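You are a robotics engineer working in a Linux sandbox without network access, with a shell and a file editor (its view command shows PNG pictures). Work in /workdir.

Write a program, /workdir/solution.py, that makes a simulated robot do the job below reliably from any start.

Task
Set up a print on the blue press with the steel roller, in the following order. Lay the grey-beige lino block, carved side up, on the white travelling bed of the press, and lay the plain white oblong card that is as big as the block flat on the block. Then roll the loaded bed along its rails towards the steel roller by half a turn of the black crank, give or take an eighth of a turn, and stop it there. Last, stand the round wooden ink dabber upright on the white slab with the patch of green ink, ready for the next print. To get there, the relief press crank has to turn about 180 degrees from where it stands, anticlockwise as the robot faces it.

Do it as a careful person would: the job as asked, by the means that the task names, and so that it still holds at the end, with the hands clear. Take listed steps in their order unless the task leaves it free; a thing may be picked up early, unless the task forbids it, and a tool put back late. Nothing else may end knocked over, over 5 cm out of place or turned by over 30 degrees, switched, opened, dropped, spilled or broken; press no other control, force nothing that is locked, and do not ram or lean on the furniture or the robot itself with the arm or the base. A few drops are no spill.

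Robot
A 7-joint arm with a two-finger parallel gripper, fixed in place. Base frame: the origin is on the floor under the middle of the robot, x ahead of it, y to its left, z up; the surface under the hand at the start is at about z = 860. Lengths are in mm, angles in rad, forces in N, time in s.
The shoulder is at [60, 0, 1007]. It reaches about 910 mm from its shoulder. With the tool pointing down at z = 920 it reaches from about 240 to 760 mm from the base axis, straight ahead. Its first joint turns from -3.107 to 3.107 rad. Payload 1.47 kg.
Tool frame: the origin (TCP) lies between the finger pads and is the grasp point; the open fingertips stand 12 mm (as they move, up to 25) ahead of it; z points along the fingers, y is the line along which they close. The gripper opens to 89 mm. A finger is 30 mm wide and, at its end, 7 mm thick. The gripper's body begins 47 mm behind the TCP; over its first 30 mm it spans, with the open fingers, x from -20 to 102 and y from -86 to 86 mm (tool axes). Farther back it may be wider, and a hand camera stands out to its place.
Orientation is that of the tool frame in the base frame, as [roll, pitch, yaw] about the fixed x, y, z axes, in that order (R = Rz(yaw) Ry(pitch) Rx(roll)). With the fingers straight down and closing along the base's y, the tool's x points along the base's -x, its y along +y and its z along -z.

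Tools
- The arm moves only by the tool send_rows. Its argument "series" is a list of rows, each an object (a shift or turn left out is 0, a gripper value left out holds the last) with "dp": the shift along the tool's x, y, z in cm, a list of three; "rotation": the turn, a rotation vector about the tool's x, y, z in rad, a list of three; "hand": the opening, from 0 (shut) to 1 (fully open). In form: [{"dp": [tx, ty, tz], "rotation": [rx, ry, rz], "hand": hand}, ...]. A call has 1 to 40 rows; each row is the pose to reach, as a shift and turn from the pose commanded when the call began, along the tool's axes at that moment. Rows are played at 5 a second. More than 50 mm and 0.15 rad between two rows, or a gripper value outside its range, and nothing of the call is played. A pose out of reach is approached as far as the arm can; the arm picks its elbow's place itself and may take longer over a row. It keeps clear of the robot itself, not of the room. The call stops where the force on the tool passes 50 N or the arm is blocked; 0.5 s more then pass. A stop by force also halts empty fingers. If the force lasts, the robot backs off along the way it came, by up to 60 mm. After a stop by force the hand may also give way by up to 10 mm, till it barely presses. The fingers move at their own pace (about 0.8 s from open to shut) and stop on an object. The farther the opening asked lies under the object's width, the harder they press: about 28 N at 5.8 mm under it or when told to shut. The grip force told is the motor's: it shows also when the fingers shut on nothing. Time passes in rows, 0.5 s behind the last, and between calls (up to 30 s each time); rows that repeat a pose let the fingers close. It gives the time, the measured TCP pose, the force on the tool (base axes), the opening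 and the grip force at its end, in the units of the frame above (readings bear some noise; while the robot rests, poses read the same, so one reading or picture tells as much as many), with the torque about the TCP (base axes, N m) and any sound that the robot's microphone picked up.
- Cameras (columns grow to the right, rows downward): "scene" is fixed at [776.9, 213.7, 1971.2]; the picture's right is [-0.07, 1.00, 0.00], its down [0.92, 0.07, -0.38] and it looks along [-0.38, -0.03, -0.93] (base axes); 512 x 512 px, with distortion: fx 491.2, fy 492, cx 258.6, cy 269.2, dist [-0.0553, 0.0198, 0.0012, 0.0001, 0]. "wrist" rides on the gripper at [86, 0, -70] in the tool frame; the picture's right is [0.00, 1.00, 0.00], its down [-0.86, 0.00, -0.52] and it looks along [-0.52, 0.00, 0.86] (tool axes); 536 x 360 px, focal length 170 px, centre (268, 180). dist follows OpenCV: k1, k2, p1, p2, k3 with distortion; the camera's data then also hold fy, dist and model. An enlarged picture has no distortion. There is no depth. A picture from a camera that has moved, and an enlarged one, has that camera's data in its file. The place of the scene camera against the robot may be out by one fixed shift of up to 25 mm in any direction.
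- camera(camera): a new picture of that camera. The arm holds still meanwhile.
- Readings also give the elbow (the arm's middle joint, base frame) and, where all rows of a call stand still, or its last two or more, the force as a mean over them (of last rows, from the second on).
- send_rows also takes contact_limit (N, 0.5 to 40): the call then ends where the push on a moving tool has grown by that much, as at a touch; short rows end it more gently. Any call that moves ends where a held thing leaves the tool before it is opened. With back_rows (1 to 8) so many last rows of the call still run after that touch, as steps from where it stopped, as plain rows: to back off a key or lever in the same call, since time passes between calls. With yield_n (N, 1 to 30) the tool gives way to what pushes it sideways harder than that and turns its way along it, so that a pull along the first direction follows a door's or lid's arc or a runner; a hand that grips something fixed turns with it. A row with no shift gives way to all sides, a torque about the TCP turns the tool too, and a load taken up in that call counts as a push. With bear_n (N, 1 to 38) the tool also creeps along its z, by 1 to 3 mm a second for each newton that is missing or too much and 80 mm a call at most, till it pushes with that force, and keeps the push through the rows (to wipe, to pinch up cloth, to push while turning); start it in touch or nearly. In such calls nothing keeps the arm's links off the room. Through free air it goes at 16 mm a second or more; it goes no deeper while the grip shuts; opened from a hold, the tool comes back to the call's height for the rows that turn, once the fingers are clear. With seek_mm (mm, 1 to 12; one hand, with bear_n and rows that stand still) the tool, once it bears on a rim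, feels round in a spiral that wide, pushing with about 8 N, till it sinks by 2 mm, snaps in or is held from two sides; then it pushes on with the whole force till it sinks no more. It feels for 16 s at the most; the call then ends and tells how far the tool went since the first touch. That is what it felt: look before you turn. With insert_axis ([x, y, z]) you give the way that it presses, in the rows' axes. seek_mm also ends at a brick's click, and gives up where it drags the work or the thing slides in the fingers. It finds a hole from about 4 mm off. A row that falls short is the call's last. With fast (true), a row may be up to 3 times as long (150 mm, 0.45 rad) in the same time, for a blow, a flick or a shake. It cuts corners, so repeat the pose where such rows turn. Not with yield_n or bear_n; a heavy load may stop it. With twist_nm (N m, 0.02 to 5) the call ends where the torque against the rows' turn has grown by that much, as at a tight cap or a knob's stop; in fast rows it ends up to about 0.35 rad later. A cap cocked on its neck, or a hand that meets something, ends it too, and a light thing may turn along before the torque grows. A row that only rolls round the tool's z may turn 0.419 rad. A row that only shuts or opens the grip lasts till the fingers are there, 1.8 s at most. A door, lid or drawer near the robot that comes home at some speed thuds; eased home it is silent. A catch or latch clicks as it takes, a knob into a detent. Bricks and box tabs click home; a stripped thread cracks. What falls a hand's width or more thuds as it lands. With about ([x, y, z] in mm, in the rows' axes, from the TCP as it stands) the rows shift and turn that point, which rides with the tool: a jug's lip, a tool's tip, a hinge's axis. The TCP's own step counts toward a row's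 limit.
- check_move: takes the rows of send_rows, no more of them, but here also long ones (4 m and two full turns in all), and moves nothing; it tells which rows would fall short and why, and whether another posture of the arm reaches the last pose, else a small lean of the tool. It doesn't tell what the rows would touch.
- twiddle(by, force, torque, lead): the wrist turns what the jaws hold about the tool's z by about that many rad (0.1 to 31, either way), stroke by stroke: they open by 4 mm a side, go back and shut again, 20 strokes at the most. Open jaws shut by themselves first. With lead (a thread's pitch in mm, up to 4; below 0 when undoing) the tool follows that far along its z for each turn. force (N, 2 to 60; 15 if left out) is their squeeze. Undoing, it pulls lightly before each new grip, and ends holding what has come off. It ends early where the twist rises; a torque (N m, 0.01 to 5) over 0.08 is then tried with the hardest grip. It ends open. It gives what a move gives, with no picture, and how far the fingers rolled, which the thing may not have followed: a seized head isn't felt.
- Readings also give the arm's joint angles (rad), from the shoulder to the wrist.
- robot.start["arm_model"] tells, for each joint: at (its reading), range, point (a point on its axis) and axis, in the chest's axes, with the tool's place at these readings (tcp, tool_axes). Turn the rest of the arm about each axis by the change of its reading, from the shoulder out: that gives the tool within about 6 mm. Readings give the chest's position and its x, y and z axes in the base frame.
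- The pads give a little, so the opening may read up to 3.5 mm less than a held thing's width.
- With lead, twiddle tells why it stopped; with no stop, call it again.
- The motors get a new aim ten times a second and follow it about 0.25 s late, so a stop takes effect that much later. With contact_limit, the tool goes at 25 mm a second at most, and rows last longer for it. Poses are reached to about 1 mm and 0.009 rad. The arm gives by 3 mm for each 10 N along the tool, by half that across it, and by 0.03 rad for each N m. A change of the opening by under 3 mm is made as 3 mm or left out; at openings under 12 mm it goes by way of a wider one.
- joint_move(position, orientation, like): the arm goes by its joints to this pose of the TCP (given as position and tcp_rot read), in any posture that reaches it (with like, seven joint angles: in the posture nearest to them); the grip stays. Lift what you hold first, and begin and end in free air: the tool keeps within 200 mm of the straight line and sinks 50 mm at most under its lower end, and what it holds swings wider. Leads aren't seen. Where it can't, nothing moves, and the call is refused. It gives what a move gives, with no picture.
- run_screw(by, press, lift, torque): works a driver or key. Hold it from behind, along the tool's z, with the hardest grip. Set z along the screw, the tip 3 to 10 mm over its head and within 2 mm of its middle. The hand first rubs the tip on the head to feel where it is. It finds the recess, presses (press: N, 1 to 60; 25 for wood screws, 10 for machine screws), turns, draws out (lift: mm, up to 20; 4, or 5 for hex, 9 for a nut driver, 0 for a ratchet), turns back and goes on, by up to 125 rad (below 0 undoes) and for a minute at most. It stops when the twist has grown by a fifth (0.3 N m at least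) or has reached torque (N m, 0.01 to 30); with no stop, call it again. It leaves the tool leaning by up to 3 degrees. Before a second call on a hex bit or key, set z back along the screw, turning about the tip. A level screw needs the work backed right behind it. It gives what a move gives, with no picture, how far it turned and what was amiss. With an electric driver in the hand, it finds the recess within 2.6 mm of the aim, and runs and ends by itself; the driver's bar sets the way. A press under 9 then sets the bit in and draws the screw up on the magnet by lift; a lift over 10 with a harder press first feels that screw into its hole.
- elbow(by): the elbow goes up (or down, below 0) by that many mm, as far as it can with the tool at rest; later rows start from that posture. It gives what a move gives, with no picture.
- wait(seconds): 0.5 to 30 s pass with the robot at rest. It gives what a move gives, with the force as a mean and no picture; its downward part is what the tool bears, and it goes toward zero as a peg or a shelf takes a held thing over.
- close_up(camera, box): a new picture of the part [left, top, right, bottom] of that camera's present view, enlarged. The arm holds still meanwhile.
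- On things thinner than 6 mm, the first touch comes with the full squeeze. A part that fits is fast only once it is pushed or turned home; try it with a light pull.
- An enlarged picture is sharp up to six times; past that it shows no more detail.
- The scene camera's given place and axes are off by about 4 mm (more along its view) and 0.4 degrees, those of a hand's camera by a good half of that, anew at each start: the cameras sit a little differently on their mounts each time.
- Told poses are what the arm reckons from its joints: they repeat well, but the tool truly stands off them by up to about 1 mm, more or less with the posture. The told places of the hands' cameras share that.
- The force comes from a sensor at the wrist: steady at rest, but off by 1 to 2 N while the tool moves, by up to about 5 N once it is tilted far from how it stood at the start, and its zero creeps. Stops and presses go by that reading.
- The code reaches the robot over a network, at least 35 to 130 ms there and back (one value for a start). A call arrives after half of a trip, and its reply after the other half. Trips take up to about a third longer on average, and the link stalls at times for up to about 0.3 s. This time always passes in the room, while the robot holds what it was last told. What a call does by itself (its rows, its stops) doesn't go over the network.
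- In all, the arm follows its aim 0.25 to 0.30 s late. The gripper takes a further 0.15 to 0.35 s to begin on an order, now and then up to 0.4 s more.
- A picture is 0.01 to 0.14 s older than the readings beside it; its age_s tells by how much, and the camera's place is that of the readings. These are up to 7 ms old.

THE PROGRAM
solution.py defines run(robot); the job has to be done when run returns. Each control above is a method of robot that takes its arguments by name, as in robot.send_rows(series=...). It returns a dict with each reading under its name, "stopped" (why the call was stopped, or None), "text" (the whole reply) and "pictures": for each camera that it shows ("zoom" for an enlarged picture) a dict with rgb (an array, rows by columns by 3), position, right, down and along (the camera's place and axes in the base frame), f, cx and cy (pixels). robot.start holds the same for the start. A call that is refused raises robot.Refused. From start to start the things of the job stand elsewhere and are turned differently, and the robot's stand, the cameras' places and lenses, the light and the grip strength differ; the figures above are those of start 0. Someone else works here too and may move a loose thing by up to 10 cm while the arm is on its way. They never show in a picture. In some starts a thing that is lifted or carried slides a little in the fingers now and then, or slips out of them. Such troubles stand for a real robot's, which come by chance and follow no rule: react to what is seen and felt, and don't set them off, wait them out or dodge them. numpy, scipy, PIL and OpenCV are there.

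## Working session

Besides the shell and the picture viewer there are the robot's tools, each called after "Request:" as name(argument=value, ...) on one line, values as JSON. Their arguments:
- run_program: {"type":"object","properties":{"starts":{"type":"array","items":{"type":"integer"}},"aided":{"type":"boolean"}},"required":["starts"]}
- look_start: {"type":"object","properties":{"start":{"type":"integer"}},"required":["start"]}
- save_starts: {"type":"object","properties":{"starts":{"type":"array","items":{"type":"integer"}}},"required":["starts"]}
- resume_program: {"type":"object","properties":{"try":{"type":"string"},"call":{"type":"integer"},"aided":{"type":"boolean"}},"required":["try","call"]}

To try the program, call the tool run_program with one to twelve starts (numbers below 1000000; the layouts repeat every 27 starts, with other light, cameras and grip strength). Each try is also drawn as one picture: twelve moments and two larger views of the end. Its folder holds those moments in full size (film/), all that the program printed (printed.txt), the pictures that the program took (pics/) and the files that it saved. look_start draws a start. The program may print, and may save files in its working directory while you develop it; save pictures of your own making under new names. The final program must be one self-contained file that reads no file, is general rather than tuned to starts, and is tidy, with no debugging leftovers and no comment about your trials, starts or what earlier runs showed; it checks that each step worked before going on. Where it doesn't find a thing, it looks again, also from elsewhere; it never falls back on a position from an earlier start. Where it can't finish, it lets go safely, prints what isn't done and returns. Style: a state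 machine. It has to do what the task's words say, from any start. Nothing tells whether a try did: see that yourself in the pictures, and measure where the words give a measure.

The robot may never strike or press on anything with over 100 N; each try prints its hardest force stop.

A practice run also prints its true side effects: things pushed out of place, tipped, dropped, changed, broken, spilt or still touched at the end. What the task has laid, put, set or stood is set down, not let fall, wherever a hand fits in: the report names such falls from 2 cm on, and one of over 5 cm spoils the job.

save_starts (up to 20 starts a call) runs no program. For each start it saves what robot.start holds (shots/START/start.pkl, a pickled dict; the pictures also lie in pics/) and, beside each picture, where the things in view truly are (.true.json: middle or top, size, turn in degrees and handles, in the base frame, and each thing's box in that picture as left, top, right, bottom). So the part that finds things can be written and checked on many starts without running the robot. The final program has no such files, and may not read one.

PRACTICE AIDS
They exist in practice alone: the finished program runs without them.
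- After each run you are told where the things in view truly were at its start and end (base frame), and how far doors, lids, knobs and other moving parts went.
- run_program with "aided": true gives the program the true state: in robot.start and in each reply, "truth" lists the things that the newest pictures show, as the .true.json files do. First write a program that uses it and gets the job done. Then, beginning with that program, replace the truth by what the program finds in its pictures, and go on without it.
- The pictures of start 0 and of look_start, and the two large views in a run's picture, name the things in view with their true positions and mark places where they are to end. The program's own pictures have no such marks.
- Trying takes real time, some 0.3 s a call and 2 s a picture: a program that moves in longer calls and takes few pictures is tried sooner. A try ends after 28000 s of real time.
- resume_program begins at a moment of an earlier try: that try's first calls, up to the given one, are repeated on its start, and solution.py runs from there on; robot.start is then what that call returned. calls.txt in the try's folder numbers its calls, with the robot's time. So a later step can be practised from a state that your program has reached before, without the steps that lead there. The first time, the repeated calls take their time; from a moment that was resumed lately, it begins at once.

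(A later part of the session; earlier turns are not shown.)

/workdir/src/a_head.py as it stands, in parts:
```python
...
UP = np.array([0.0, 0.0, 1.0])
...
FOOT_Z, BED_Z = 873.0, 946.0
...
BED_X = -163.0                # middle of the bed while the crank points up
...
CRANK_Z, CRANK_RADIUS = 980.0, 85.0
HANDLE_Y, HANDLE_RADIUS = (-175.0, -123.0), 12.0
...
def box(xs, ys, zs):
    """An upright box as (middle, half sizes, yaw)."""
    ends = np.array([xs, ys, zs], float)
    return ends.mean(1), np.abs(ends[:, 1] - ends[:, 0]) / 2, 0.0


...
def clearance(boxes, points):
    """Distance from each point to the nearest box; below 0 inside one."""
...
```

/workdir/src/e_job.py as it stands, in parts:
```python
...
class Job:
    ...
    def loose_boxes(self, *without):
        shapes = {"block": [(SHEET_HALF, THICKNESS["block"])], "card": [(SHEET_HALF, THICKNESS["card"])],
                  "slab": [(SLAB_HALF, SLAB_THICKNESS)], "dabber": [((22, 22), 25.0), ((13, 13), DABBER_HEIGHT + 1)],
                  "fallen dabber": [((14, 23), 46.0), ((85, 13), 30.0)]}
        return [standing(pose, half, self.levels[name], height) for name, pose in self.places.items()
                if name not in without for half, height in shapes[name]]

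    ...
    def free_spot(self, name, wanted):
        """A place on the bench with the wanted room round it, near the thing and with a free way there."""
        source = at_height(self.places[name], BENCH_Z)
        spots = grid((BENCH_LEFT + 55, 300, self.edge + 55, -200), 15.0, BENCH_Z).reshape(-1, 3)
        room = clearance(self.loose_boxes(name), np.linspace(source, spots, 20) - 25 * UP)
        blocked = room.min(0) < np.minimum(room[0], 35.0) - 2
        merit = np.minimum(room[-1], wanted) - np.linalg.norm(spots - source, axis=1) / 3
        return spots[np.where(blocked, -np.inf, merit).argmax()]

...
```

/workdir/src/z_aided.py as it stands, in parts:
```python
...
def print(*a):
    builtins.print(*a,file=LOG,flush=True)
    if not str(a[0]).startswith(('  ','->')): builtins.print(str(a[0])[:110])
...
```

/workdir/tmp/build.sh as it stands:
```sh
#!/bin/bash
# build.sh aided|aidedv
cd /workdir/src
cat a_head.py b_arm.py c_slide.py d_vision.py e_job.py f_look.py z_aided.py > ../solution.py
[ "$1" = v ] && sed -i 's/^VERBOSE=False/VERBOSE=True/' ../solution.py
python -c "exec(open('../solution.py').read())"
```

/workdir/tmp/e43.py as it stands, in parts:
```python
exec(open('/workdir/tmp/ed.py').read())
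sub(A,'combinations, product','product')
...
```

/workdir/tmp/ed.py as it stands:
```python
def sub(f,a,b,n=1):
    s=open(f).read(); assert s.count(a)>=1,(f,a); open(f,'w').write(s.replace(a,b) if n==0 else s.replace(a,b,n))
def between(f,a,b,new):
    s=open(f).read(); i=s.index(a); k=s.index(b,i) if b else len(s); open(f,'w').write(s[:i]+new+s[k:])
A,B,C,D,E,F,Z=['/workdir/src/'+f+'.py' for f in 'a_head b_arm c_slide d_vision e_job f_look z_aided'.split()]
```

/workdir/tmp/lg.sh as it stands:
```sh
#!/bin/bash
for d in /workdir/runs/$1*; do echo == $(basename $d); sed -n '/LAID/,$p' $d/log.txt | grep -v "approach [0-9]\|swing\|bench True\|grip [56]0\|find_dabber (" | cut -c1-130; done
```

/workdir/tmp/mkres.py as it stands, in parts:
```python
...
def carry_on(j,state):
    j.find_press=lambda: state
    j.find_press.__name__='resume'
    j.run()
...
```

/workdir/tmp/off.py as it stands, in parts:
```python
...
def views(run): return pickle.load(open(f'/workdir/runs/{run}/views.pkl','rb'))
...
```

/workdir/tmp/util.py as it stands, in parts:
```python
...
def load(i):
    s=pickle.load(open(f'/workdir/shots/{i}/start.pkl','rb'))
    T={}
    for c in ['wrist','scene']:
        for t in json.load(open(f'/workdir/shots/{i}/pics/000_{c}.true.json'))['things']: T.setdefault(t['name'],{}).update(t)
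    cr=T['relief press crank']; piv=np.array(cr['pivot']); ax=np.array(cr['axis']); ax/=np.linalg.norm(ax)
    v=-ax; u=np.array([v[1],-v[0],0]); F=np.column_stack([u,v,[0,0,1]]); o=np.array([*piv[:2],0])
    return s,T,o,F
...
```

Request:
run_program(starts=[5025,5026,5021,5023], aided=true)

```text
start 5025: the program ran to its end; ended at 951 s after 651 calls; force stops 0; side effects: none; picture: runs/077_start5025/film.png
truly, at the start (base frame, mm): lino block middle [446.0, -394.0, 863.0], turned 148.0 degrees; relief press bed top top [670.0, -197.0, 946.0], turned -90.0 degrees; printing card middle [380.0, -230.0, 860.0], turned -89.0 degrees; relief press crank middle [662.0, -360.0, 984.0], turned to 0.0 degrees (shut 0.0, open 667.0); ink dabber middle [477.0, -217.0, 907.0], turned -49.0 degrees; ink slab middle [493.0, -684.0, 864.0], turned -88.0 degrees; tenth drying rack leaf middle [693.0, 230.0, 1065.0], turned to -0.0 degrees (shut 0.0, open 40.0)
truly, at the end (base frame, mm): lino block middle [446.0, -394.0, 863.0], turned 148.0 degrees; relief press bed top top [670.0, -197.0, 946.0], turned -90.0 degrees; printing card middle [380.0, -230.0, 860.0], turned -89.0 degrees; relief press crank middle [662.0, -360.0, 984.0], turned to 0.0 degrees (shut 0.0, open 667.0); ink dabber middle [491.0, -684.0, 915.0], turned 142.0 degrees; ink slab middle [493.0, -684.0, 864.0], turned -88.0 degrees; cosmos blossom middle [370.0, -830.0, 862.0], turned 0.0 degrees; flower press screw middle [530.0, -890.0, 1033.0], turned to 0.0 degrees (shut 0.0, open 1440.0); cosmos blossom middle [370.0, -900.0, 862.0], turned 0.0 degrees; flower press platen middle [530.0, -890.0, 926.0], slid to 0.0 (shut 0.0, open 33.0); acorn badge middle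 [365.0, -1080.0, 862.0], turned 0.0 degrees
truly, parts that move: relief press crank turns from 0 (shut) to 667 (open) degrees: 0 at the start, 0 to 0 on the way, 0 at the end; tenth drying rack leaf turns from 0 (shut) to 40 (open) degrees: -0 at the start, -0 to -0 on the way, -0 at the end; relief press bed slides from 0 (shut) to 326 (open) mm: 0 at the start, 0 to 0 on the way, 0 at the end; lino drawer slides from 0 (shut) to 416 (open) mm: 0 at the start, 0 to 0 on the way, 0 at the end; ninth drying rack leaf turns from 0 (shut) to 40 (open) degrees: -0 at the start, -0 to -0 on the way, -0 at the end; eighth drying rack leaf turns from 0 (shut) to 40 (open) degrees: -0 at the start, -0 to -0 on the way, -0 at the end; card drawer slides from 0 (shut) to 416 (open) mm: 0 at the start, 0 to 0 on the way, 0 at the end; flower press screw turns from 0 (shut) to 1440 (open) degrees: 0 at the start, 0 to 0 on the way, 0 at the end
RESULT finish
RESULT finish
TURNED
RESULT finish
{'move_d3': 2, 'right_3': 2}

start 5026: the program crashed; ended at 827 s after 624 calls; force stops 0; side effects: ink dabber tipped; picture: runs/077_start5026/film.png
truly, at the start (base frame, mm): lino block middle [356.0, 360.0, 863.0], turned -93.0 degrees; relief press bed top top [197.0, 620.0, 946.0], turned 0.0 degrees; printing card middle [230.0, 330.0, 860.0], turned 1.0 degrees; relief press crank middle [360.0, 612.0, 984.0], turned to 0.0 degrees (shut 0.0, open 667.0); ink dabber middle [136.0, 464.0, 907.0], turned -116.0 degrees; ink slab middle [584.0, 386.0, 864.0], turned 179.0 degrees; relief press bed middle [197.0, 620.0, 940.0], slid to 0.0 (shut 0.0, open 326.0)
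truly, at the end (base frame, mm): lino block middle [454.0, 343.0, 863.0], turned -113.0 degrees; relief press bed top top [197.0, 620.0, 946.0], turned 0.0 degrees; printing card middle [230.0, 330.0, 860.0], turned 1.0 degrees; relief press crank middle [360.0, 612.0, 984.0], turned to 0.0 degrees (shut 0.0, open 667.0); ink dabber middle [338.0, 376.0, 878.0], turned -3.0 degrees; ink slab middle [584.0, 386.0, 864.0], turned 179.0 degrees; relief press bed middle [197.0, 620.0, 940.0], slid to 0.0 (shut 0.0, open 326.0)
truly, parts that move: relief press crank turns from 0 (shut) to 667 (open) degrees: 0 at the start, 0 to 0 on the way, 0 at the end; relief press bed slides from 0 (shut) to 326 (open) mm: 0 at the start, 0 to 0 on the way, 0 at the end; tenth drying rack leaf turns from 0 (shut) to 40 (open) degrees: -0 at the start, -0 to -0 on the way, -0 at the end; ninth drying rack leaf turns from 0 (shut) to 40 (open) degrees: -0 at the start, -0 to -0 on the way, -0 at the end; eighth drying rack leaf turns from 0 (shut) to 40 (open) degrees: -0 at the start, -0 to -0 on the way, -0 at the end; seventh drying rack leaf turns from 0 (shut) to 40 (open) degrees: -0 at the start, -0 to -0 on the way, -0 at the end; flower press platen slides from 0 (shut) to 33 (open) mm: 0 at the start, 0 to 0 on the way, 0 at the end; flower press screw turns from 0 (shut) to 1440 (open) degrees: 0 at the start, 0 to 0 on the way, 0 at the end
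TROUBLE
RESULT finish
TROUBLE
TROUBLE
TROUBLE
RESULT recover
{'move_d3': 3, 'right_3': 4, 'recove3': 2}
Traceback (most recent call last):
  File "solution.py", line 2122, in run
    try: j.run()
         ~~~~~^^
  File "solution.py", line 1327, in run
    state = state()
  File "solution.py", line 2174, in find_sheet
    def find_sheet(self): go(self)
                          ~~^^^^^^
  File "solution.py", line 2166, in go
    p=lay_down(j,rng,YAWS,LEANING_TILT if k==1 else LYING_TILT); k==2 and turn_away(j,rng,p); j.step=3; j.visits.clear(); j.visits[0,'find_sheet']=1; j.visits[3,'move_dabber']=1
  File "solution.py", line 2130, in lay_down
    a=j.arm; src=at_height(j.places['dabber'],j.levels['dabber'])
                           ~~~~~~~~^^^^^^^^^^
KeyError: 'dabber'

start 5021: the program ran to its end; ended at 979 s after 711 calls; force stops 0; side effects: none; picture: runs/077_start5021/film.png
truly, at the start (base frame, mm): lino block middle [464.0, -13.0, 863.0], turned -93.0 degrees; relief press bed top top [670.0, 253.0, 946.0], turned -90.0 degrees; printing card middle [380.0, 220.0, 860.0], turned -89.0 degrees; relief press crank middle [662.0, 90.0, 984.0], turned to 0.0 degrees (shut 0.0, open 667.0); ink dabber middle [494.0, 403.0, 907.0], turned -121.0 degrees; ink slab middle [374.0, -215.0, 864.0], turned -135.0 degrees
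truly, at the end (base frame, mm): lino block middle [481.0, -95.0, 863.0], turned -45.0 degrees; relief press bed top top [670.0, 253.0, 946.0], turned -90.0 degrees; printing card middle [380.0, 220.0, 860.0], turned -89.0 degrees; relief press crank middle [662.0, 90.0, 984.0], turned to 0.0 degrees (shut 0.0, open 667.0); ink dabber middle [373.0, -213.0, 915.0], turned -168.0 degrees; ink slab middle [374.0, -215.0, 864.0], turned -135.0 degrees; cosmos blossom middle [370.0, -380.0, 862.0], turned 0.0 degrees; cosmos blossom middle [370.0, -450.0, 862.0], turned 0.0 degrees; flower press screw middle [530.0, -440.0, 1033.0], turned to 0.0 degrees (shut 0.0, open 1440.0); flower press platen middle [530.0, -440.0, 926.0], slid to 0.0 (shut 0.0, open 33.0); acorn badge middle [365.0, -630.0, 862.0], turned 0.0 degrees
truly, parts that move: relief press crank turns from 0 (shut) to 667 (open) degrees: 0 at the start, 0 to 0 on the way, 0 at the end; relief press bed slides from 0 (shut) to 326 (open) mm: 0 at the start, 0 to 0 on the way, 0 at the end; ninth drying rack leaf turns from 0 (shut) to 40 (open) degrees: -0 at the start, -0 to -0 on the way, -0 at the end; tenth drying rack leaf turns from 0 (shut) to 40 (open) degrees: -0 at the start, -0 to -0 on the way, -0 at the end; eighth drying rack leaf turns from 0 (shut) to 40 (open) degrees: -0 at the start, -0 to -0 on the way, -0 at the end; seventh drying rack leaf turns from 0 (shut) to 40 (open) degrees: -0 at the start, -0 to -0 on the way, -0 at the end; sixth drying rack leaf turns from 0 (shut) to 40 (open) degrees: -0 at the start, -0 to -0 on the way, -0 at the end; flower press screw turns from 0 (shut) to 1440 (open) degrees: 0 at the start, 0 to 0 on the way, 0 at the end
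RESULT finish
RESULT finish
TURNED
RESULT finish
{'move_d3': 2, 'right_3': 2}

start 5023: the program ran to its end; ended at 559 s after 375 calls; force stops 0; side effects: ink dabber tipped; picture: runs/077_start5023/film.png
truly, at the start (base frame, mm): lino block middle [624.0, 25.0, 863.0], turned 135.0 degrees; relief press bed top top [684.0, 334.0, 946.0], turned -45.0 degrees; printing card middle [502.0, 106.0, 860.0], turned -44.0 degrees; relief press crank middle [793.0, 213.0, 984.0], turned to 0.0 degrees (shut 0.0, open 667.0); ink dabber middle [414.0, 303.0, 907.0], turned 174.0 degrees; ink slab middle [795.0, -68.0, 864.0], turned 9.0 degrees; tenth drying rack leaf middle [399.0, 653.0, 1065.0], turned to -0.0 degrees (shut 0.0, open 40.0); poster painting middle [382.0, 636.0, 984.0], its own corners [[218.0, 641.0, 984.0], [419.0, 477.0, 983.0], [546.0, 631.0, 984.0], [345.0, 796.0, 983.0]], 100% lying open; ninth drying rack leaf middle [399.0, 653.0, 980.0], turned to -0.0 degrees (shut 0.0, open 40.0)
truly, at the end (base frame, mm): lino block middle [624.0, 25.0, 863.0], turned 135.0 degrees; relief press bed top top [684.0, 334.0, 946.0], turned -45.0 degrees; printing card middle [502.0, 106.0, 860.0], turned -44.0 degrees; relief press crank middle [793.0, 213.0, 984.0], turned to 0.0 degrees (shut 0.0, open 667.0); ink dabber middle [735.0, 12.0, 878.0], turned 153.0 degrees; ink slab middle [795.0, -68.0, 864.0], turned 9.0 degrees
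truly, parts that move: relief press crank turns from 0 (shut) to 667 (open) degrees: 0 at the start, 0 to 0 on the way, 0 at the end; tenth drying rack leaf turns from 0 (shut) to 40 (open) degrees: -0 at the start, -0 to -0 on the way, -0 at the end; ninth drying rack leaf turns from 0 (shut) to 40 (open) degrees: -0 at the start, -0 to -0 on the way, -0 at the end; relief press bed slides from 0 (shut) to 326 (open) mm: 0 at the start, 0 to 0 on the way, 0 at the end; lino drawer slides from 0 (shut) to 416 (open) mm: 0 at the start, 0 to 0 on the way, 0 at the end; eighth drying rack leaf turns from 0 (shut) to 40 (open) degrees: -0 at the start, -0 to -0 on the way, -0 at the end; seventh drying rack leaf turns from 0 (shut) to 40 (open) degrees: -0 at the start, -0 to -0 on the way, -0 at the end; sixth drying rack leaf turns from 0 (shut) to 40 (open) degrees: -0 at the start, -0 to -0 on the way, -0 at the end
RESULT finish
TROUBLE
RESULT finish
find_sheet: stopped in row 19: the held thing left the tool; the commanded pose is now the measured one
recover: the arm fell short
Done: the block and the card lie on the bed, the crank is turned and the dabber stands on the ink.
{'move_d3': 2, 'recove4': 2}
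```

```bash
cd /workdir && bash tmp/lg.sh 077 | cut -c1-110
```

```text
== 077_start5021
  LAID [-144.2 -173.2 -177. ]
  bench False dabber - z860 edge -377.9 up True
   inspect True 98 true t98
  dabber - z860 FALLEN [-143. -183.  180.]
-> right_dabber (step 3, t=199)
   feel False 0.0
   grip 0 21.6 28.3
   held tilt 0
   feel True -0.0
   inspect True 0 true t0
  dabber [-140.  -204.7    0. ] z860 err [ 1.3 -0.5 -0. ] z860 t0
-> move_dabber (step 3, t=275)
   grip 0 26.4 26.3
   held tilt 16
   feel True 7.1
   inspect True 0 true t0
  dabber [ 284.5 -293.3    0. ] z868 err [ 0.6 -0.3 -0. ] z868 t0
-> move_dabber (step 3, t=332)
   grip 0 26.9 26.0
   held tilt 0
   feel True -1.0
   inspect True 0 true t0
  dabber [ 306.4 -295.     0. ] z868 err [ 0.4 -0.2  0. ] z868 t0
-> finish (step 4, t=384)
RESULT finish {'find_sheet': 1, 'move_dabber': 3, 'find_dabber': 4, 'right_dabber': 1} 0
   grip 0 23.5 27.7
   feel False -0.4
  LAID [  48.4 -329.7   80.2]
   inspect True 31 true t31
  dabber - z860 FALLEN [  49.  -326.4   85.5]
-> right_dabber (step 3, t=456)
   feel False -0.3
   grip 0 24.5 28.3
   held tilt 0
   feel True 1.5
   inspect True 0 true t0
  dabber [  55.  -322.4    0. ] z860 err [-0.   0.3 -0. ] z860 t0
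-> move_dabber (step 3, t=529)
   grip 0 26.9 25.8
   held tilt 1
   feel True -0.7
   inspect True 0 true t0
  dabber [ 303.5 -295.4    0. ] z868 err [ 0.6 -0.5 -0. ] z868 t0
-> finish (step 4, t=584)
RESULT finish {'find_sheet': 1, 'move_dabber': 2, 'find_dabber': 3, 'right_dabber': 1} 0
   grip 0 22.1 28.1
   feel True 22.4
  LAID [  74.  -300.9   19.5]
   inspect True 98 true t98
   grip 0 22.1 28.3
   feel True 1.1
TURNED [   8.6 -258.6  860. ] 77.7393843955042
  bench False dabber - z860 edge -377.4 up True
   inspect True 98 true t98
  dabber - z860 FALLEN [  16. -259.   81.]
-> right_dabber (step 3, t=773)
   approach None/56 q [ 0.2 -0.9 -0.1  2.3 -0.1  1.5  0.1]
   feel False -0.4
   grip 0 22.3 27.3
   held tilt 98
   feel True -0.4
   inspect True 98 true t98
  dabber - z860 FALLEN [  16.  -257.3  310.5]
-> right_dabber (step 3, t=847)
   feel False -0.1
   grip 0 22.1 27.8
   held tilt 1
   feel True 0.7
   inspect True 0 true t0
  dabber [  10.  -263.3    0. ] z860 err [ 1.1 -0.6 -0. ] z860 t0
-> move_dabber (step 3, t=922)
   grip 0 26.4 25.9
   held tilt 0
   feel True -1.3
   inspect True 0 true t0
  dabber [ 303.5 -295.1    0. ] z868 err [ 0.5 -0.2  0. ] z868 t0
-> finish (step 4, t=979)
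RESULT finish {'find_sheet': 1, 'move_dabber': 2, 'find_dabber': 4, 'right_dabber': 2} 0
== 077_start5023
  LAID [-296.5 -210.4   10.5]
  bench False dabber - z860 edge -378.7 up True
   inspect True 98 true t98
  dabber - z860 FALLEN [-296. -213.   12.]
-> right_dabber (step 3, t=188)
   feel False -0.0
   grip 0 21.2 23.3
   held tilt 0
   feel True 0.9
   inspect True 0 true t0
  dabber [-292.  -218.7    0. ] z860 err [-1.1 -0.4 -0. ] z860 t0
-> move_dabber (step 3, t=264)
   approach None/42 q [ 0.5 -0.5 -0.1  2.   0.   1.3 -0.4]
   grip 0 26.6 22.3
   held tilt 0
   feel True -0.9
   inspect True 0 true t0
  dabber [ 198.1 -209.2    0. ] z868 err [-1.1 -1.5  0. ] z868 t0
-> finish (step 4, t=330)
RESULT finish {'find_sheet': 1, 'move_dabber': 2, 'find_dabber': 3, 'right_dabber': 1} 0
   grip 0 23.8 24.1
   feel False -0.1
  LAID [ 126.3 -283.9  -68.2]
   inspect True 31 true t31
  dabber - z868 FALLEN [ 127.1 -284.1  291. ]
-> right_dabber (step 3, t=396)
   feel False -0.3
   grip 0 24.1 23.9
   move t=415 [ 134.3 -301.4  947.4] err [7.3 0.6 1.1] f [-0.5  0.4  0.2] gap 0.0 stopped in row 5: the held t
TROUBLE stopped in row 5: the held thing left the tool; the commanded pose is now the measured one
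   grip 44 43.6 0.1
   inspect True 0 true t0
  dabber [ 151.  -326.9    0. ] z860 err [-0.5  0.2  0. ] z860 t0
-> move_dabber (step 3, t=466)
   grip 0 26.6 21.8
   held tilt 0
   feel True -1.0
   inspect True 0 true t0
  dabber [ 197.3 -207.1    0. ] z868 err [-1.2 -1.5  0. ] z868 t0
-> finish (step 4, t=526)
RESULT finish {'find_sheet': 1, 'move_dabber': 2, 'find_dabber': 3, 'right_dabber': 1, 'recover': 1} 0
   grip 0 20.9 24.0
   move t=549 [ 198.8 -266.9  933.3] err [12.1 58.  24.4] f [0.1 0.5 0.6] gap 0.0 stopped in row 19: the held 
find_sheet: stopped in row 19: the held thing left the tool; the commanded pose is now the measured one
   grip 44 43.6 0.1
   move t=552 [ 198.5 -268.4  951.1] err [ -0.3  -0.7 -27.4] f [0.1 0.7 0.6] gap 43.6 the arm fell short
   move t=553 [ 196.1 -269.6  958.4] err [ 155.5  110.7 -181.6] f [0.  0.2 0.3] gap 43.6 the arm fell short
recover: the arm fell short
   grip 44 43.6 0.1
   move t=555 [ 194.1 -271.   967.2] err [ -2.3  -0.4 -36.2] f [-0.3  0.5  0.5] gap 43.6 the arm fell short
-> finish (step 4, t=559)
Done: the block and the card lie on the bed, the crank is turned and the dabber stands on the ink.
== 077_start5025
  LAID [ -89.8 -207.   163.7]
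   inspect True 98 true t98
  dabber - z860 FALLEN [ -94.  -221.3  160.5]
-> right_dabber (step 3, t=103)
   feel False 0.4
   grip 0 21.7 28.0
   held tilt 1
   feel True -0.7
   inspect True 0 true t0
  dabber [ -95.  -205.5    0. ] z860 err [ 0.3 -0.2  0. ] z860 t0
-> move_dabber (step 3, t=179)
   approach None/42 q [-0.7 -0.2 -0.1  1.8  0.1  1.4 -0.9]
   grip 0 26.7 25.7
   held tilt 0
   feel True -0.9
   inspect True 0 true t0
  dabber [ 324.7 -179.2    0. ] z868 err [-0.  -0.8  0. ] z868 t0
-> finish (step 4, t=248)
RESULT finish {'find_sheet': 1, 'move_dabber': 2, 'find_dabber': 3, 'right_dabber': 1} 0
   approach None/56 q [-1.2  0.2 -0.1  1.5  0.3  1.2 -0.8]
   grip 0 23.6 27.4
   feel False -0.9
  LAID [ 145.5 -241.2  -54.9]
   inspect True 31 true t31
  dabber - z860 FALLEN [ 146.  -241.2  309. ]
-> right_dabber (step 3, t=330)
   feel False -0.3
   grip 0 23.9 28.2
   held tilt 1
   feel True 1.0
   inspect True 0 true t0
  dabber [ 161.  -250.5    0. ] z860 err [ 1.3 -0.1 -0. ] z860 t0
-> move_dabber (step 3, t=401)
   approach None/42 q [-1.2  0.1 -0.1  1.4  0.2  1.5 -1.2]
   grip 0 26.7 25.7
   held tilt 0
   feel True -0.9
   inspect True 0 true t0
  dabber [ 325.6 -179.3    0. ] z868 err [ 0.9  0.1 -0. ] z868 t0
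-> finish (step 4, t=463)
RESULT finish {'find_sheet': 1, 'move_dabber': 2, 'find_dabber': 3, 'right_dabber': 1} 0
   grip 0 22.0 27.6
   feel True -0.1
  LAID [ 125.9 -313.    72.2]
   inspect True 98 true t98
   grip 0 22.0 28.2
   feel True 0.4
TURNED [ 165.8 -242.5  860. ] 77.03363863673606
  bench False dabber - z860 edge -380.9 up True
   inspect True 98 true t98
  dabber - z860 FALLEN [ 158.  -241.    73.5]
-> right_dabber (step 3, t=656)
   approach None/56 q [-1.2  0.1 -0.1  1.4  0.2  1.5 -1.2]
   feel False 0.4
   grip 0 22.3 27.6
   held tilt 98
   feel True 0.6
  bench False dabber - z860 edge -381.0 up True
   inspect True 98 true t98
  dabber - z860 FALLEN [ 163.  -251.   211.5]
-> right_dabber (step 3, t=810)
   feel False -0.0
   grip 0 20.8 27.9
   held tilt 1
   feel True -2.4
   inspect True 0 true t0
  dabber [ 161.  -252.1    0. ] z860 err [ 1.3 -0.7 -0. ] z860 t0
-> move_dabber (step 3, t=888)
   approach None/42 q [-1.2  0.1 -0.1  1.4  0.2  1.5 -1.2]
   grip 0 26.7 25.9
   held tilt 0
   feel True -0.7
   inspect True 0 true t0
  dabber [ 324.6 -179.4    0. ] z868 err [ 0.8  0.  -0. ] z868 t0
-> finish (step 4, t=951)
RESULT finish {'find_sheet': 1, 'move_dabber': 2, 'find_dabber': 4, 'right_dabber': 2} 0
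== 077_start5026
  LAID [-240.2 -216.3    2.6]
  bench False dabber - z860 edge -378.6 up True
   inspect True 98 true t98
  dabber - z860 FALLEN [-237.  -218.     4.5]
-> right_dabber (step 3, t=190)
   feel False -0.1
   grip 0 21.1 28.3
   move t=216 [-248.1 -223.3  940.2] err [-3.8  3.   2.3] f [-0.1 -0.1  0.3] gap 0.0 stopped in row 6: the hel
TROUBLE stopped in row 6: the held thing left the tool; the commanded pose is now the measured one
   grip 44 43.7 0.1
   inspect True 0 true t0
  dabber [-285. -186.    0.] z860 err [-0.6 -0.4 -0. ] z860 t0
-> move_dabber (step 3, t=265)
   grip 0 26.6 25.7
   held tilt 28
   feel True 2.1
   inspect True 31 true t31
  dabber - z868 FALLEN [ 193.1 -261.    48. ]
-> right_dabber (step 3, t=323)
   feel False 0.1
   grip 0 23.3 28.4
   held tilt 1
   feel True 1.4
   inspect True 0 true t0
  dabber [ 189.9 -324.9    0. ] z860 err [ 0.2 -0.5  0. ] z860 t0
-> move_dabber (step 3, t=378)
   grip 0 26.6 25.7
   held tilt 0
   feel True -1.0
   inspect True 0 true t0
  dabber [ 221.1 -236.9    0. ] z868 err [-0.2 -0.2  0. ] z868 t0
-> finish (step 4, t=432)
RESULT finish {'find_sheet': 1, 'move_dabber': 3, 'find_dabber': 5, 'right_dabber': 2, 'recover': 1} 0
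   approach None/56 q [ 0.3  0.1  0.   1.4  0.2  1.5 -1.2]
   grip 0 24.1 28.2
   feel False -1.5
  LAID [  13.7 -255.2   63.9]
   inspect True 31 true t31
  dabber - z860 FALLEN [  18.  -249.4   60. ]
-> right_dabber (step 3, t=500)
   feel False 0.3
   grip 0 24.1 28.0
   held tilt 34
   feel True -3.5
   inspect False False true t31
  dabber [ -14.  -161.4    0. ] z860 err [-9.5 35.9  0. ] z850 t31
-> move_dabber (step 3, t=576)
   approach None/42 q [ 0.8 -0.  -0.1  1.6  0.2  1.4 -0.9]
   approach None/42 q [ 0.8 -0.  -0.1  1.6  0.2  1.4 -0.9]
  MOVED dabber [ -14.  -161.4    0. ] z860 err [-9.5 35.9  0. ] z850 t31
   inspect False False true t31
  dabber [ -15.  -160.4    0. ] z860 err [-10.5  36.9   0. ] z850 t31
-> move_dabber (step 3, t=627)
   approach None/42 q [ 0.8 -0.  -0.1  1.6  0.2  1.4 -0.9]
   approach None/42 q [ 0.8 -0.  -0.1  1.6  0.2  1.4 -0.9]
   grip 0 0.0 20.8
   inspect True 98 true t98
  dabber - z860 FALLEN [ -18.  -210.4  259.5]
-> right_dabber (step 3, t=703)
   approach None/56 q [ 0.7 -0.1 -0.   1.7  0.2  1.4 -0.9]
   approach None/20 q [ 0.7 -0.1 -0.   1.7  0.2  1.4 -0.9]
TROUBLE no way for the arm to stand the dabber up
   grip 89 88.8 0.1
   inspect True 98 true t98
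  dabber - z860 FALLEN [ -18.  -210.4  259.5]
-> right_dabber (step 3, t=771)
   approach None/56 q [ 0.7 -0.1 -0.   1.7  0.2  1.4 -0.9]
   approach None/20 q [ 0.7 -0.1 -0.   1.7  0.2  1.4 -0.9]
TROUBLE no way for the arm to stand the dabber up
   grip 89 88.8 0.1
   inspect True 98 true t98
  dabber - z860 FALLEN [ -18.  -210.4  259.5]
-> right_dabber (step 3, t=823)
   approach None/56 q [ 0.7 -0.1  0.   1.7  0.2  1.4 -0.9]
   approach None/20 q [ 0.7 -0.1  0.   1.7  0.2  1.4 -0.9]
TROUBLE no way for the arm to stand the dabber up
RESULT recover {'find_sheet': 1, 'move_dabber': 3, 'find_dabber': 6, 'right_dabber': 4, 'recover': 2} 98
```

```bash
cd /workdir && cat > tmp/e44.py <<'E'
exec(open('/workdir/tmp/ed.py').read())
sub(E,'''        room = clearance(self.loose_boxes(name), np.linspace(source, spots, 20) - 25 * UP)
''','''        under_crank = box((-CRANK_RADIUS, CRANK_RADIUS), HANDLE_Y, (0, CRANK_Z))
        room = clearance(self.loose_boxes(name) + [under_crank], np.linspace(source, spots, 20) - 25 * UP)
''')
E
python tmp/e44.py; cp -r src tmp/src_v10; bash tmp/final.sh; bash tmp/build.sh
```

```text
unused ['_', '__init__']
2061 lines 
```

Request:
run_program(starts=[5024,5027])

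```text
start 5024: the program ran to its end; ended at 358 s after 201 calls; force stops 0; side effects: none; picture: runs/078_start5024/film.png
truly, at the start (base frame, mm): lino block middle [638.0, 38.0, 863.0], turned 39.0 degrees; relief press bed top top [684.0, 405.0, 946.0], turned -45.0 degrees; printing card middle [502.0, 177.0, 860.0], turned -44.0 degrees; relief press crank middle [793.0, 284.0, 984.0], turned to 0.0 degrees (shut 0.0, open 667.0); ink dabber middle [432.0, 285.0, 907.0], turned 158.0 degrees; ink slab middle [817.0, -177.0, 864.0], turned 12.0 degrees
truly, at the end (base frame, mm): lino block middle [741.0, 348.0, 949.0], turned -44.0 degrees; relief press bed top top [747.0, 342.0, 946.0], turned -45.0 degrees; printing card middle [741.0, 346.0, 953.0], turned -44.0 degrees; relief press crank middle [793.0, 284.0, 976.0], turned to 181.7 degrees (shut 0.0, open 667.0); ink dabber middle [816.0, -179.0, 915.0], turned 150.0 degrees; ink slab middle [817.0, -177.0, 864.0], turned 12.0 degrees; cosmos blossom middle [919.0, -255.0, 862.0], turned 45.0 degrees; flower press screw middle [1075.0, -184.0, 1033.0], turned to 0.0 degrees (shut 0.0, open 1440.0)
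truly, parts that move: relief press crank turns from 0 (shut) to 667 (open) degrees: 0 at the start, 0 to 181.7 on the way, 181.7 at the end; relief press bed slides from 0 (shut) to 326 (open) mm: 0 at the start, 0 to 88.8 on the way, 88.8 at the end; tenth drying rack leaf turns from 0 (shut) to 40 (open) degrees: -0 at the start, -0 to -0 on the way, -0 at the end; ninth drying rack leaf turns from 0 (shut) to 40 (open) degrees: -0 at the start, -0 to -0 on the way, -0 at the end; eighth drying rack leaf turns from 0 (shut) to 40 (open) degrees: -0 at the start, -0 to -0 on the way, -0 at the end; flower press platen slides from 0 (shut) to 33 (open) mm: 0 at the start, 0 to 0 on the way, 0 at the end; flower press screw turns from 0 (shut) to 1440 (open) degrees: 0 at the start, 0 to 0 on the way, 0 at the end; lino drawer slides from 0 (shut) to 416 (open) mm: 0 at the start, 0 to 0 on the way, 0 at the end
Done: the block and the card lie on the bed, the crank is turned and the dabber stands on the ink.
{'lay_sh0': 2, 'slide_1': 2}

start 5027: the program ran to its end; ended at 421 s after 233 calls; force stops 0; side effects: none; picture: runs/078_start5027/film.png
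truly, at the start (base frame, mm): lino block middle [514.0, -303.0, 863.0], turned -45.0 degrees; relief press bed top top [720.0, 3.0, 946.0], turned -90.0 degrees; printing card middle [430.0, -30.0, 860.0], turned -89.0 degrees; relief press crank middle [712.0, -160.0, 984.0], turned to 0.0 degrees (shut 0.0, open 667.0); ink dabber middle [574.0, 151.0, 907.0], turned -163.0 degrees; ink slab middle [476.0, -507.0, 864.0], turned -151.0 degrees
truly, at the end (base frame, mm): lino block middle [718.0, -79.0, 949.0], turned -91.0 degrees; relief press bed top top [720.0, -85.0, 946.0], turned -90.0 degrees; printing card middle [718.0, -81.0, 953.0], turned -91.0 degrees; relief press crank middle [712.0, -160.0, 976.0], turned to 179.4 degrees (shut 0.0, open 667.0); ink dabber middle [478.0, -508.0, 915.0], turned 117.0 degrees; ink slab middle [476.0, -507.0, 864.0], turned -151.0 degrees; cosmos blossom middle [420.0, -630.0, 862.0], turned 0.0 degrees; flower press screw middle [580.0, -690.0, 1033.0], turned to 0.0 degrees (shut 0.0, open 1440.0); cosmos blossom middle [420.0, -700.0, 862.0], turned 0.0 degrees; flower press platen middle [580.0, -690.0, 926.0], slid to 0.0 (shut 0.0, open 33.0)
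truly, parts that move: relief press crank turns from 0 (shut) to 667 (open) degrees: 0 at the start, 0 to 179.4 on the way, 179.4 at the end; relief press bed slides from 0 (shut) to 326 (open) mm: 0 at the start, 0 to 87.7 on the way, 87.7 at the end; tenth drying rack leaf turns from 0 (shut) to 40 (open) degrees: -0 at the start, -0 to -0 on the way, -0 at the end; ninth drying rack leaf turns from 0 (shut) to 40 (open) degrees: -0 at the start, -0 to -0 on the way, -0 at the end; eighth drying rack leaf turns from 0 (shut) to 40 (open) degrees: -0 at the start, -0 to -0 on the way, -0 at the end; flower press screw turns from 0 (shut) to 1440 (open) degrees: 0 at the start, 0 to 0 on the way, 0 at the end; flower press platen slides from 0 (shut) to 33 (open) mm: 0 at the start, 0 to 0 on the way, 0 at the end; lino drawer slides from 0 (shut) to 416 (open) mm: 0 at the start, 0 to 0 on the way, 0 at the end
Done: the block and the card lie on the bed, the crank is turned and the dabber stands on the ink.
{'slide_1': 3, 'square1': 2}
```

```bash
cd /workdir && cat tmp/mkres.py; ls tmp/b*.py; for s in 5024 5027; do grep -n -i "left the tool" runs/072_start$s/calls.txt | cut -c1-200; tail -25 runs/072_start$s/log.txt | cut -c1-150; done
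```

```text
# mkres.py RUN body.py [view index] : builds solution.py that resumes with the frame of RUN; body defines go(job)
import sys,pickle,subprocess,numpy as np
run,body=sys.argv[1:3]; i=int(sys.argv[3]) if len(sys.argv)>3 else -1
n=int(run.split('start')[1])
import os
if not os.path.exists(f'/workdir/shots/{n}/start.pkl'): n%=27
S=pickle.load(open(f'/workdir/shots/{n}/start.pkl','rb'))
V=pickle.load(open(f'/workdir/runs/{run}/views.pkl','rb')); v=dict(V[i]); v['places']={k:x for w in V[:i%len(V)+1] for k,x in w['places'].items()}
subprocess.run('bash /workdir/tmp/build.sh',shell=True,check=True)
def L(x):
    if isinstance(x,dict): return {k:L(y) for k,y in x.items()}
    return np.asarray(x).tolist()
keep={k:L(S[k]) for k in ('arm_model','chest axes','chest position')}
open('/workdir/solution.py','a').write(f'''
def run(robot):
    for k,x in {keep!r}.items():
        if k not in robot.start: robot.start[k]=x
    spy=Spy(robot); j=spy.job=Job(spy)
    j.arm.set_frame(np.array({L(v['origin'])}),np.array({L(v['axes'])})); j.arm.camera_error=np.array({L(v['error'])}); j.arm.gap=robot.start['finger_gap']
    j.places={{k:np.array(x) for k,x in {L(v['places'])}.items()}}; j.levels={{k:BENCH_Z for k in LOOKS}}; j.edges=[{float(v['edge'])}]; j.crank=j.crank_start=0.; j.bed_x=BED_X; j.dabber_home=np.zeros(3); j.step={v['step']}
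    try: go(j)
    finally: pickle.dump(spy.pics,open('views.pkl','wb'))
def truth(j):
    j.robot.camera(camera='scene'); j.robot.camera(camera='wrist'); a=j.arm; out=[]
    for n in ('block','card','dabber'):
        t=j.robot.T.get(NAMES[n])
        if t: out.append(f"{{n}} {{np.r_[(a.axes.T@(np.array(t['centre'])-a.origin))[:2],wrap(t['yaw']-np.degrees(np.arctan2(a.axes[1,0],a.axes[0,0])),180)]}} z{{t['foot_top_z']}} t{{t['tilt']}}")
    print('T '+' | '.join(out[:2]))
def carry_on(j,state):
    j.find_press=lambda: state
    j.find_press.__name__='resume'
    j.run()
'''+open(body).read())
tmp/b1.py
tmp/base.py
tmp/bench.py
tmp/bench0.py
   approach 6/42 q [ 0.  -0.1  0.   2.2 -0.1  0.6  0.3]
   grip 0 0.0 16.0
-> find_dabber (step 3, t=488)
  bench True slab [ 341.5 -318.9   56.9] z860 edge -379.0 up True
  bench True dabber [  53. -314.    0.] z860 edge -379.0 up True
  dabber [  53. -314.    0.] z860
-> move_dabber (step 3, t=517)
   approach None/42 q [-0.2  0.1  0.1  1.4  0.2  1.4 -0.9]
   approach 6/42 q [ 0.  -0.1  0.1  2.2 -0.1  0.6  0.3]
  MOVED dabber [  53. -314.    0.] z860
-> find_dabber (step 3, t=525)
  bench True slab [ 341.5 -318.4   56.9] z860 edge -379.0 up True
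  bench True dabber [  53. -314.    0.] z860 edge -379.0 up True
  dabber [  53. -314.    0.] z860
-> move_dabber (step 3, t=554)
   approach None/42 q [-0.2  0.1  0.1  1.4  0.2  1.4 -0.9]
   approach 6/42 q [ 0.  -0.1  0.   2.2 -0.1  0.6  0.3]
   grip 0 0.0 18.1
-> find_dabber (step 3, t=568)
  bench True slab [ 341.3 -318.6   56.8] z860 edge -379.0 up True
  bench True dabber [  59. -305.    0.] z860 edge -379.0 up True
  dabber [  59. -305.    0.] z860
-> move_dabber (step 3, t=597)
   grip 89 88.8 0.0
Not finished (too many tries): the dabber does not stand on the slab.
  dabber [ 141.  -285.4    0. ] z860
-> move_dabber (step 3, t=365)
   approach 6/42 q [-0.7 -0.2  0.   2.2 -0.1  1.   0.2]
   grip 0 0.0 22.9
-> find_dabber (step 3, t=379)
  bench True slab [ 347.3 -242.1  -61. ] z860 edge -377.0 up True
  bench True dabber [ 148. -293.    0.] z860 edge -377.0 up True
  dabber [ 148. -293.    0.] z860
-> move_dabber (step 3, t=403)
   approach 6/42 q [-0.7 -0.2  0.   2.2 -0.   1.   0.2]
  MOVED dabber [ 148. -293.    0.] z860
-> find_dabber (step 3, t=410)
  bench True slab [ 347.3 -241.9  -60.9] z860 edge -376.6 up True
  bench True dabber [ 147.  -293.6    0. ] z860 edge -376.6 up True
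  dabber [ 147.  -293.6    0. ] z860
-> move_dabber (step 3, t=435)
   approach 6/42 q [-0.7 -0.2 -0.   2.2 -0.1  1.   0.2]
   grip 0 0.0 21.2
-> find_dabber (step 3, t=448)
  bench True slab [ 347.3 -242.1  -61. ] z860 edge -376.6 up True
  bench True dabber [ 141.  -295.6    0. ] z860 edge -376.6 up True
  dabber [ 141.  -295.6    0. ] z860
-> move_dabber (step 3, t=472)
   grip 89 88.8 0.0
Not finished (too many tries): the dabber does not stand on the slab.
```

```bash
cd /workdir && for s in 5024 5027; do grep -n -B4 -A3 "held t" runs/072_start$s/log.txt | cut -c1-170; done; sed -n 222,234p runs/072_start5024/calls.txt | cut -c1-150; sed -n 176,186p runs/072_start5027/calls.txt | cut -c1-150; python - <<'E'
import pickle
for s in (5024,5027):
    V=pickle.load(open(f'/workdir/runs/072_start{s}/views.pkl','rb'))
    print([(i,v['calls'][-2:][0]) for i,v in enumerate(V) if v['step']==3][:14])
E
```

```text
13-  bench True block [ 137.6 -366.3   15.7] z860 edge -378.8 up True
14--> lay_sheet (step 0, t=92)
15-   approach 12/16 q [-0.4  0.2 -0.1  1.9  1.   1.2 -0.5]
16-   grip 0 5.6 20.9
17:   move t=111 [  -5.4 -237.3  943.3] err [ 187.5 -191.9  -95. ] f [0.1 0.4 0. ] gap 0.0 stopped in row 13: the held thing left the tool; the command
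18:lay_sheet: stopped in row 13: the held thing left the tool; the commanded pose is now the measured one
19-   grip 44 43.7 0.0
20-  bench True block [  83.2 -189.5    8.9] z860 edge -378.9 up True
21--> slide_sheet (step 0, t=126)
--
63--> move_dabber (step 3, t=376)
64-   approach None/42 q [ 0.5 -0.4  0.   2.   0.1  1.3 -0.3]
65-   approach 6/42 q [ 0.7 -0.3  0.1  2.3 -0.5  0.8  1.2]
66-   grip 0 25.5 21.3
67:   move t=392 [ 102.3 -294.7  940.8] err [-114.8   12.5  -25.2] f [0.9 0.8 0.5] gap 0.0 stopped in row 18: the held thing left the tool; the command
68:move_dabber: stopped in row 18: the held thing left the tool; the commanded pose is now the measured one
69-   grip 44 44.0 0.1
70--> find_dabber (step 3, t=399)
71-  bench True slab [ 341.3 -318.7   56.8] z860 edge -379.0 up True
46-  dabber [-311.  -146.5    0. ] z860
47--> move_dabber (step 3, t=285)
48-   approach 38/42 q [0.2 0.  0.  1.9 0.2 1.  2.3]
49-   grip 0 26.8 25.9
50:   move t=303 [ 198.5 -240.   938.6] err [-23.9  -1.1 -27.4] f [ 0.1 -0.5  0.1] gap 0.0 stopped in row 27: the held thing left the tool; the command
51:move_dabber: stopped in row 27: the held thing left the tool; the commanded pose is now the measured one
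52-   grip 44 43.9 0.1
53--> find_dabber (step 3, t=310)
54-  bench True slab [ 347.5 -242.2  -61. ] z860 edge -377.5 up True
222 392.0 s send_rows
223 394.1 s send_rows
224 396.1 s send_rows
225 399.0 s send_rows
226 401.7 s joint_move
227 401.9 s check_move
228 404.5 s send_rows
229 404.6 s camera
230 408.0 s send_rows
231 409.3 s joint_move
232 409.6 s check_move
233 411.9 s send_rows
234 412.0 s camera
176 310.1 s send_rows
177 315.2 s joint_move
178 315.2 s check_move
179 317.1 s send_rows
180 317.1 s camera
181 319.7 s send_rows
182 320.8 s joint_move
183 320.9 s check_move
184 322.5 s send_rows
185 322.5 s camera
186 324.8 s send_rows
[(34, 'locate_dabber'), (35, 'locate_dabber'), (36, 'has_moved'), (37, 'locate_dabber'), (38, 'locate_dabber'), (39, 'locate_dabber'), (40, 'locate_dabber'), (41, 'locate_dabber'), (42, 'locate_dabber'), (43, 'has_moved'), (44, 'locate_dabber'), (45, 'locate_dabber'), (46, 'locate_dabber'), (47, 'locate_dabber')]
[(26, 'locate_dabber'), (27, 'locate_dabber'), (28, 'has_moved'), (29, 'locate_dabber'), (30, 'locate_dabber'), (31, 'locate_dabber'), (32, 'locate_dabber'), (33, 'has_moved'), (34, 'locate_dabber'), (35, 'locate_dabber'), (36, 'locate_dabber'), (37, 'locate_dabber'), (38, 'has_moved'), (39, 'locate_dabber')]
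```

```bash
cd /workdir && cat > tmp/b2.py <<'E'
def go(j):
    j.crank=np.pi; j.bed_x=BED_X+88; j.visits[0,'find_sheet']=1; j.visits[3,'move_dabber']=1
    j.places.pop('dabber',None); j.places['block']=j.places['card']=np.array([-80.,0,0]); j.levels['block']=BED_Z; j.levels['card']=BED_Z+6
    carry_on(j,j.find_dabber)
E
python tmp/mkres.py 072_start5024 tmp/b2.py 37
```

```text
(no output)
```

Request:
resume_program(try="072_start5024", call=229)

```text
start 5024: the program ran to its end; ended at 622 s after 132 calls; force stops 0; side effects: none; picture: runs/079_start5024/film.png
truly, at the start (base frame, mm): lino block middle [638.0, 38.0, 863.0], turned 39.0 degrees; relief press bed top top [684.0, 405.0, 946.0], turned -45.0 degrees; printing card middle [502.0, 177.0, 860.0], turned -44.0 degrees; relief press crank middle [793.0, 284.0, 984.0], turned to 0.0 degrees (shut 0.0, open 667.0); ink dabber middle [432.0, 285.0, 907.0], turned 158.0 degrees; ink slab middle [817.0, -177.0, 864.0], turned 12.0 degrees
truly, at the end (base frame, mm): relief press bed top top [746.0, 343.0, 946.0], turned -45.0 degrees; printing card middle [748.0, 351.0, 953.0], turned -46.0 degrees; relief press crank middle [793.0, 284.0, 976.0], turned to 179.9 degrees (shut 0.0, open 667.0); ink dabber middle [815.0, -177.0, 915.0], turned 179.0 degrees; ink slab middle [817.0, -177.0, 864.0], turned 12.0 degrees; cosmos blossom middle [919.0, -255.0, 862.0], turned 45.0 degrees; flower press screw middle [1075.0, -184.0, 1033.0], turned to 0.0 degrees (shut 0.0, open 1440.0)
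truly, parts that move: relief press crank turns from 0 (shut) to 667 (open) degrees: 0 at the start, 0 to 179.9 on the way, 179.9 at the end; relief press bed slides from 0 (shut) to 326 (open) mm: 0 at the start, 0 to 87.9 on the way, 87.9 at the end; lino drawer slides from 0 (shut) to 416 (open) mm: 0 at the start, 0 to 0 on the way, 0 at the end; tenth drying rack leaf turns from 0 (shut) to 40 (open) degrees: -0 at the start, -0 to -0 on the way, -0 at the end; ninth drying rack leaf turns from 0 (shut) to 40 (open) degrees: -0 at the start, -0 to -0 on the way, -0 at the end; eighth drying rack leaf turns from 0 (shut) to 40 (open) degrees: -0 at the start, -0 to -0 on the way, -0 at the end; card drawer slides from 0 (shut) to 416 (open) mm: 0 at the start, 0 to 0 on the way, 0 at the end; flower press platen slides from 0 (shut) to 33 (open) mm: 0 at the start, 0 to 0 on the way, 0 at the end
Done: the block and the card lie on the bed, the crank is turned and the dabber stands on the ink.
```

```bash
cd /workdir && cat runs/$(ls runs | tail -1)/log.txt | cut -c1-140; python tmp/mkres.py 072_start5027 tmp/b2.py 29
```

```text
  bench True slab [ 341.6 -318.8   56.9] z860 edge -379.0 up True
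  bench True dabber [  51. -312.    0.] z860 edge -379.0 up True
   inspect True 98 true tNone
  dabber - z860 FALLEN [  56.  -319.   310.5]
-> right_dabber (step 3, t=463)
   approach 26/56 q [-0.4  0.4 -0.   1.6  0.7  1.4  1. ]
   feel False -0.5
   grip 0 21.6 21.7
   feel True 1.9
   grip 60 60.5 0.1
-> find_dabber (step 3, t=497)
  bench True slab [ 341.3 -318.5   56.8] z860 edge -379.0 up True
  bench True dabber [  53. -325.    0.] z860 edge -379.0 up True
   inspect True 0 true tNone
  dabber [  53. -324.    0.] z860
-> move_dabber (step 3, t=549)
   approach None/42 q [-0.2  0.1  0.   1.4  0.2  1.4 -0.9]
   approach 6/42 q [ 0.  -0.1  0.   2.3 -0.1  0.6  0.2]
   grip 0 24.9 21.7
   feel True 0.7
   grip 60 59.6 0.1
-> find_dabber (step 3, t=578)
  bench True slab [ 341.6 -318.7   56.8] z860 edge -379.0 up True
   inspect True 0 true tNone
  dabber [ 340.6 -318.7    0. ] z868
-> finish (step 4, t=616)
Done: the block and the card lie on the bed, the crank is turned and the dabber stands on the ink.
```

Request:
resume_program(try="072_start5027", call=180)

```text
start 5027: the program ran to its end; ended at 505 s after 128 calls; force stops 0; side effects: none; picture: runs/080_start5027/film.png
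truly, at the start (base frame, mm): lino block middle [514.0, -303.0, 863.0], turned -45.0 degrees; relief press bed top top [720.0, 3.0, 946.0], turned -90.0 degrees; printing card middle [430.0, -30.0, 860.0], turned -89.0 degrees; relief press crank middle [712.0, -160.0, 984.0], turned to 0.0 degrees (shut 0.0, open 667.0); ink dabber middle [574.0, 151.0, 907.0], turned -163.0 degrees; ink slab middle [476.0, -507.0, 864.0], turned -151.0 degrees
truly, at the end (base frame, mm): lino block middle [719.0, -75.0, 949.0], turned -84.0 degrees; relief press bed top top [720.0, -84.0, 946.0], turned -90.0 degrees; printing card middle [719.0, -77.0, 953.0], turned -84.0 degrees; relief press crank middle [712.0, -160.0, 976.0], turned to 179.0 degrees (shut 0.0, open 667.0); ink dabber middle [475.0, -507.0, 915.0], turned 108.0 degrees; ink slab middle [476.0, -507.0, 864.0], turned -151.0 degrees; cosmos blossom middle [420.0, -630.0, 862.0], turned 0.0 degrees; flower press screw middle [580.0, -690.0, 1033.0], turned to 0.0 degrees (shut 0.0, open 1440.0); cosmos blossom middle [420.0, -700.0, 862.0], turned 0.0 degrees; flower press platen middle [580.0, -690.0, 926.0], slid to 0.0 (shut 0.0, open 33.0)
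truly, parts that move: relief press crank turns from 0 (shut) to 667 (open) degrees: 0 at the start, 0 to 179 on the way, 179 at the end; relief press bed slides from 0 (shut) to 326 (open) mm: 0 at the start, 0 to 87.5 on the way, 87.5 at the end; lino drawer slides from 0 (shut) to 416 (open) mm: 0 at the start, 0 to 0 on the way, 0 at the end; tenth drying rack leaf turns from 0 (shut) to 40 (open) degrees: -0 at the start, -0 to -0 on the way, -0 at the end; ninth drying rack leaf turns from 0 (shut) to 40 (open) degrees: -0 at the start, -0 to -0 on the way, -0 at the end; eighth drying rack leaf turns from 0 (shut) to 40 (open) degrees: -0 at the start, -0 to -0 on the way, -0 at the end; flower press screw turns from 0 (shut) to 1440 (open) degrees: 0 at the start, 0 to 0 on the way, 0 at the end; flower press platen slides from 0 (shut) to 33 (open) mm: 0 at the start, 0 to 0 on the way, 0 at the end
Done: the block and the card lie on the bed, the crank is turned and the dabber stands on the ink.
```

```bash
cd /workdir && cat runs/$(ls runs | tail -1)/log.txt | cut -c1-140
```

```text
  bench True slab [ 347.3 -241.9  -60.9] z860 edge -376.7 up True
   swing True q [-1.3  0.   0.3  1.6  0.2  1.6 -1.5] dq [-0.4 -0.   0.4  0.  -0.  -0.   0. ]
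  bench True dabber [ 142.  -284.7    0. ] z860 edge -376.7 up True
   inspect True 98 true tNone
  dabber - z860 FALLEN [ 145.  -293.7  271.5]
-> right_dabber (step 3, t=364)
   approach 28/56 q [-0.9 -0.3 -0.   2.5  0.6  0.8  1.8]
   feel False 0.6
   grip 0 22.1 28.0
   feel True -1.2
   grip 60 59.5 0.0
-> find_dabber (step 3, t=400)
  bench True slab [ 347.4 -242.   -61. ] z860 edge -376.0 up True
  bench True dabber [ 148. -295.    0.] z860 edge -376.0 up True
   inspect True 0 true tNone
  dabber [ 148. -294.    0.] z860
-> move_dabber (step 3, t=444)
   approach 6/42 q [-0.7 -0.2 -0.   2.2 -0.1  1.   0.2]
   grip 0 26.8 26.3
   feel True -4.2
   grip 60 59.5 0.0
-> find_dabber (step 3, t=472)
  bench True slab [ 347.4 -242.   -61. ] z860 edge -376.0 up True
   inspect True 0 true tNone
  dabber [ 346.4 -242.     0. ] z868
-> finish (step 4, t=500)
Done: the block and the card lie on the bed, the crank is turned and the dabber stands on the ink.
```

```bash
cd /workdir && bash tmp/build.sh; cat tmp/rep.sh
```

```text
#!/bin/bash
# rep.sh run-prefix : short digest of the logs
for d in /workdir/runs/$1*; do echo "== $(basename $d)"; grep -E "camera|crank -?[0-9]|bed (True|False)|False|MOVED|move t=|refused|^[A-Za-z]|dabber \[.*z868|approach None" $d/log.txt | grep -v "^  edge" | cut -c1-170; done
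```

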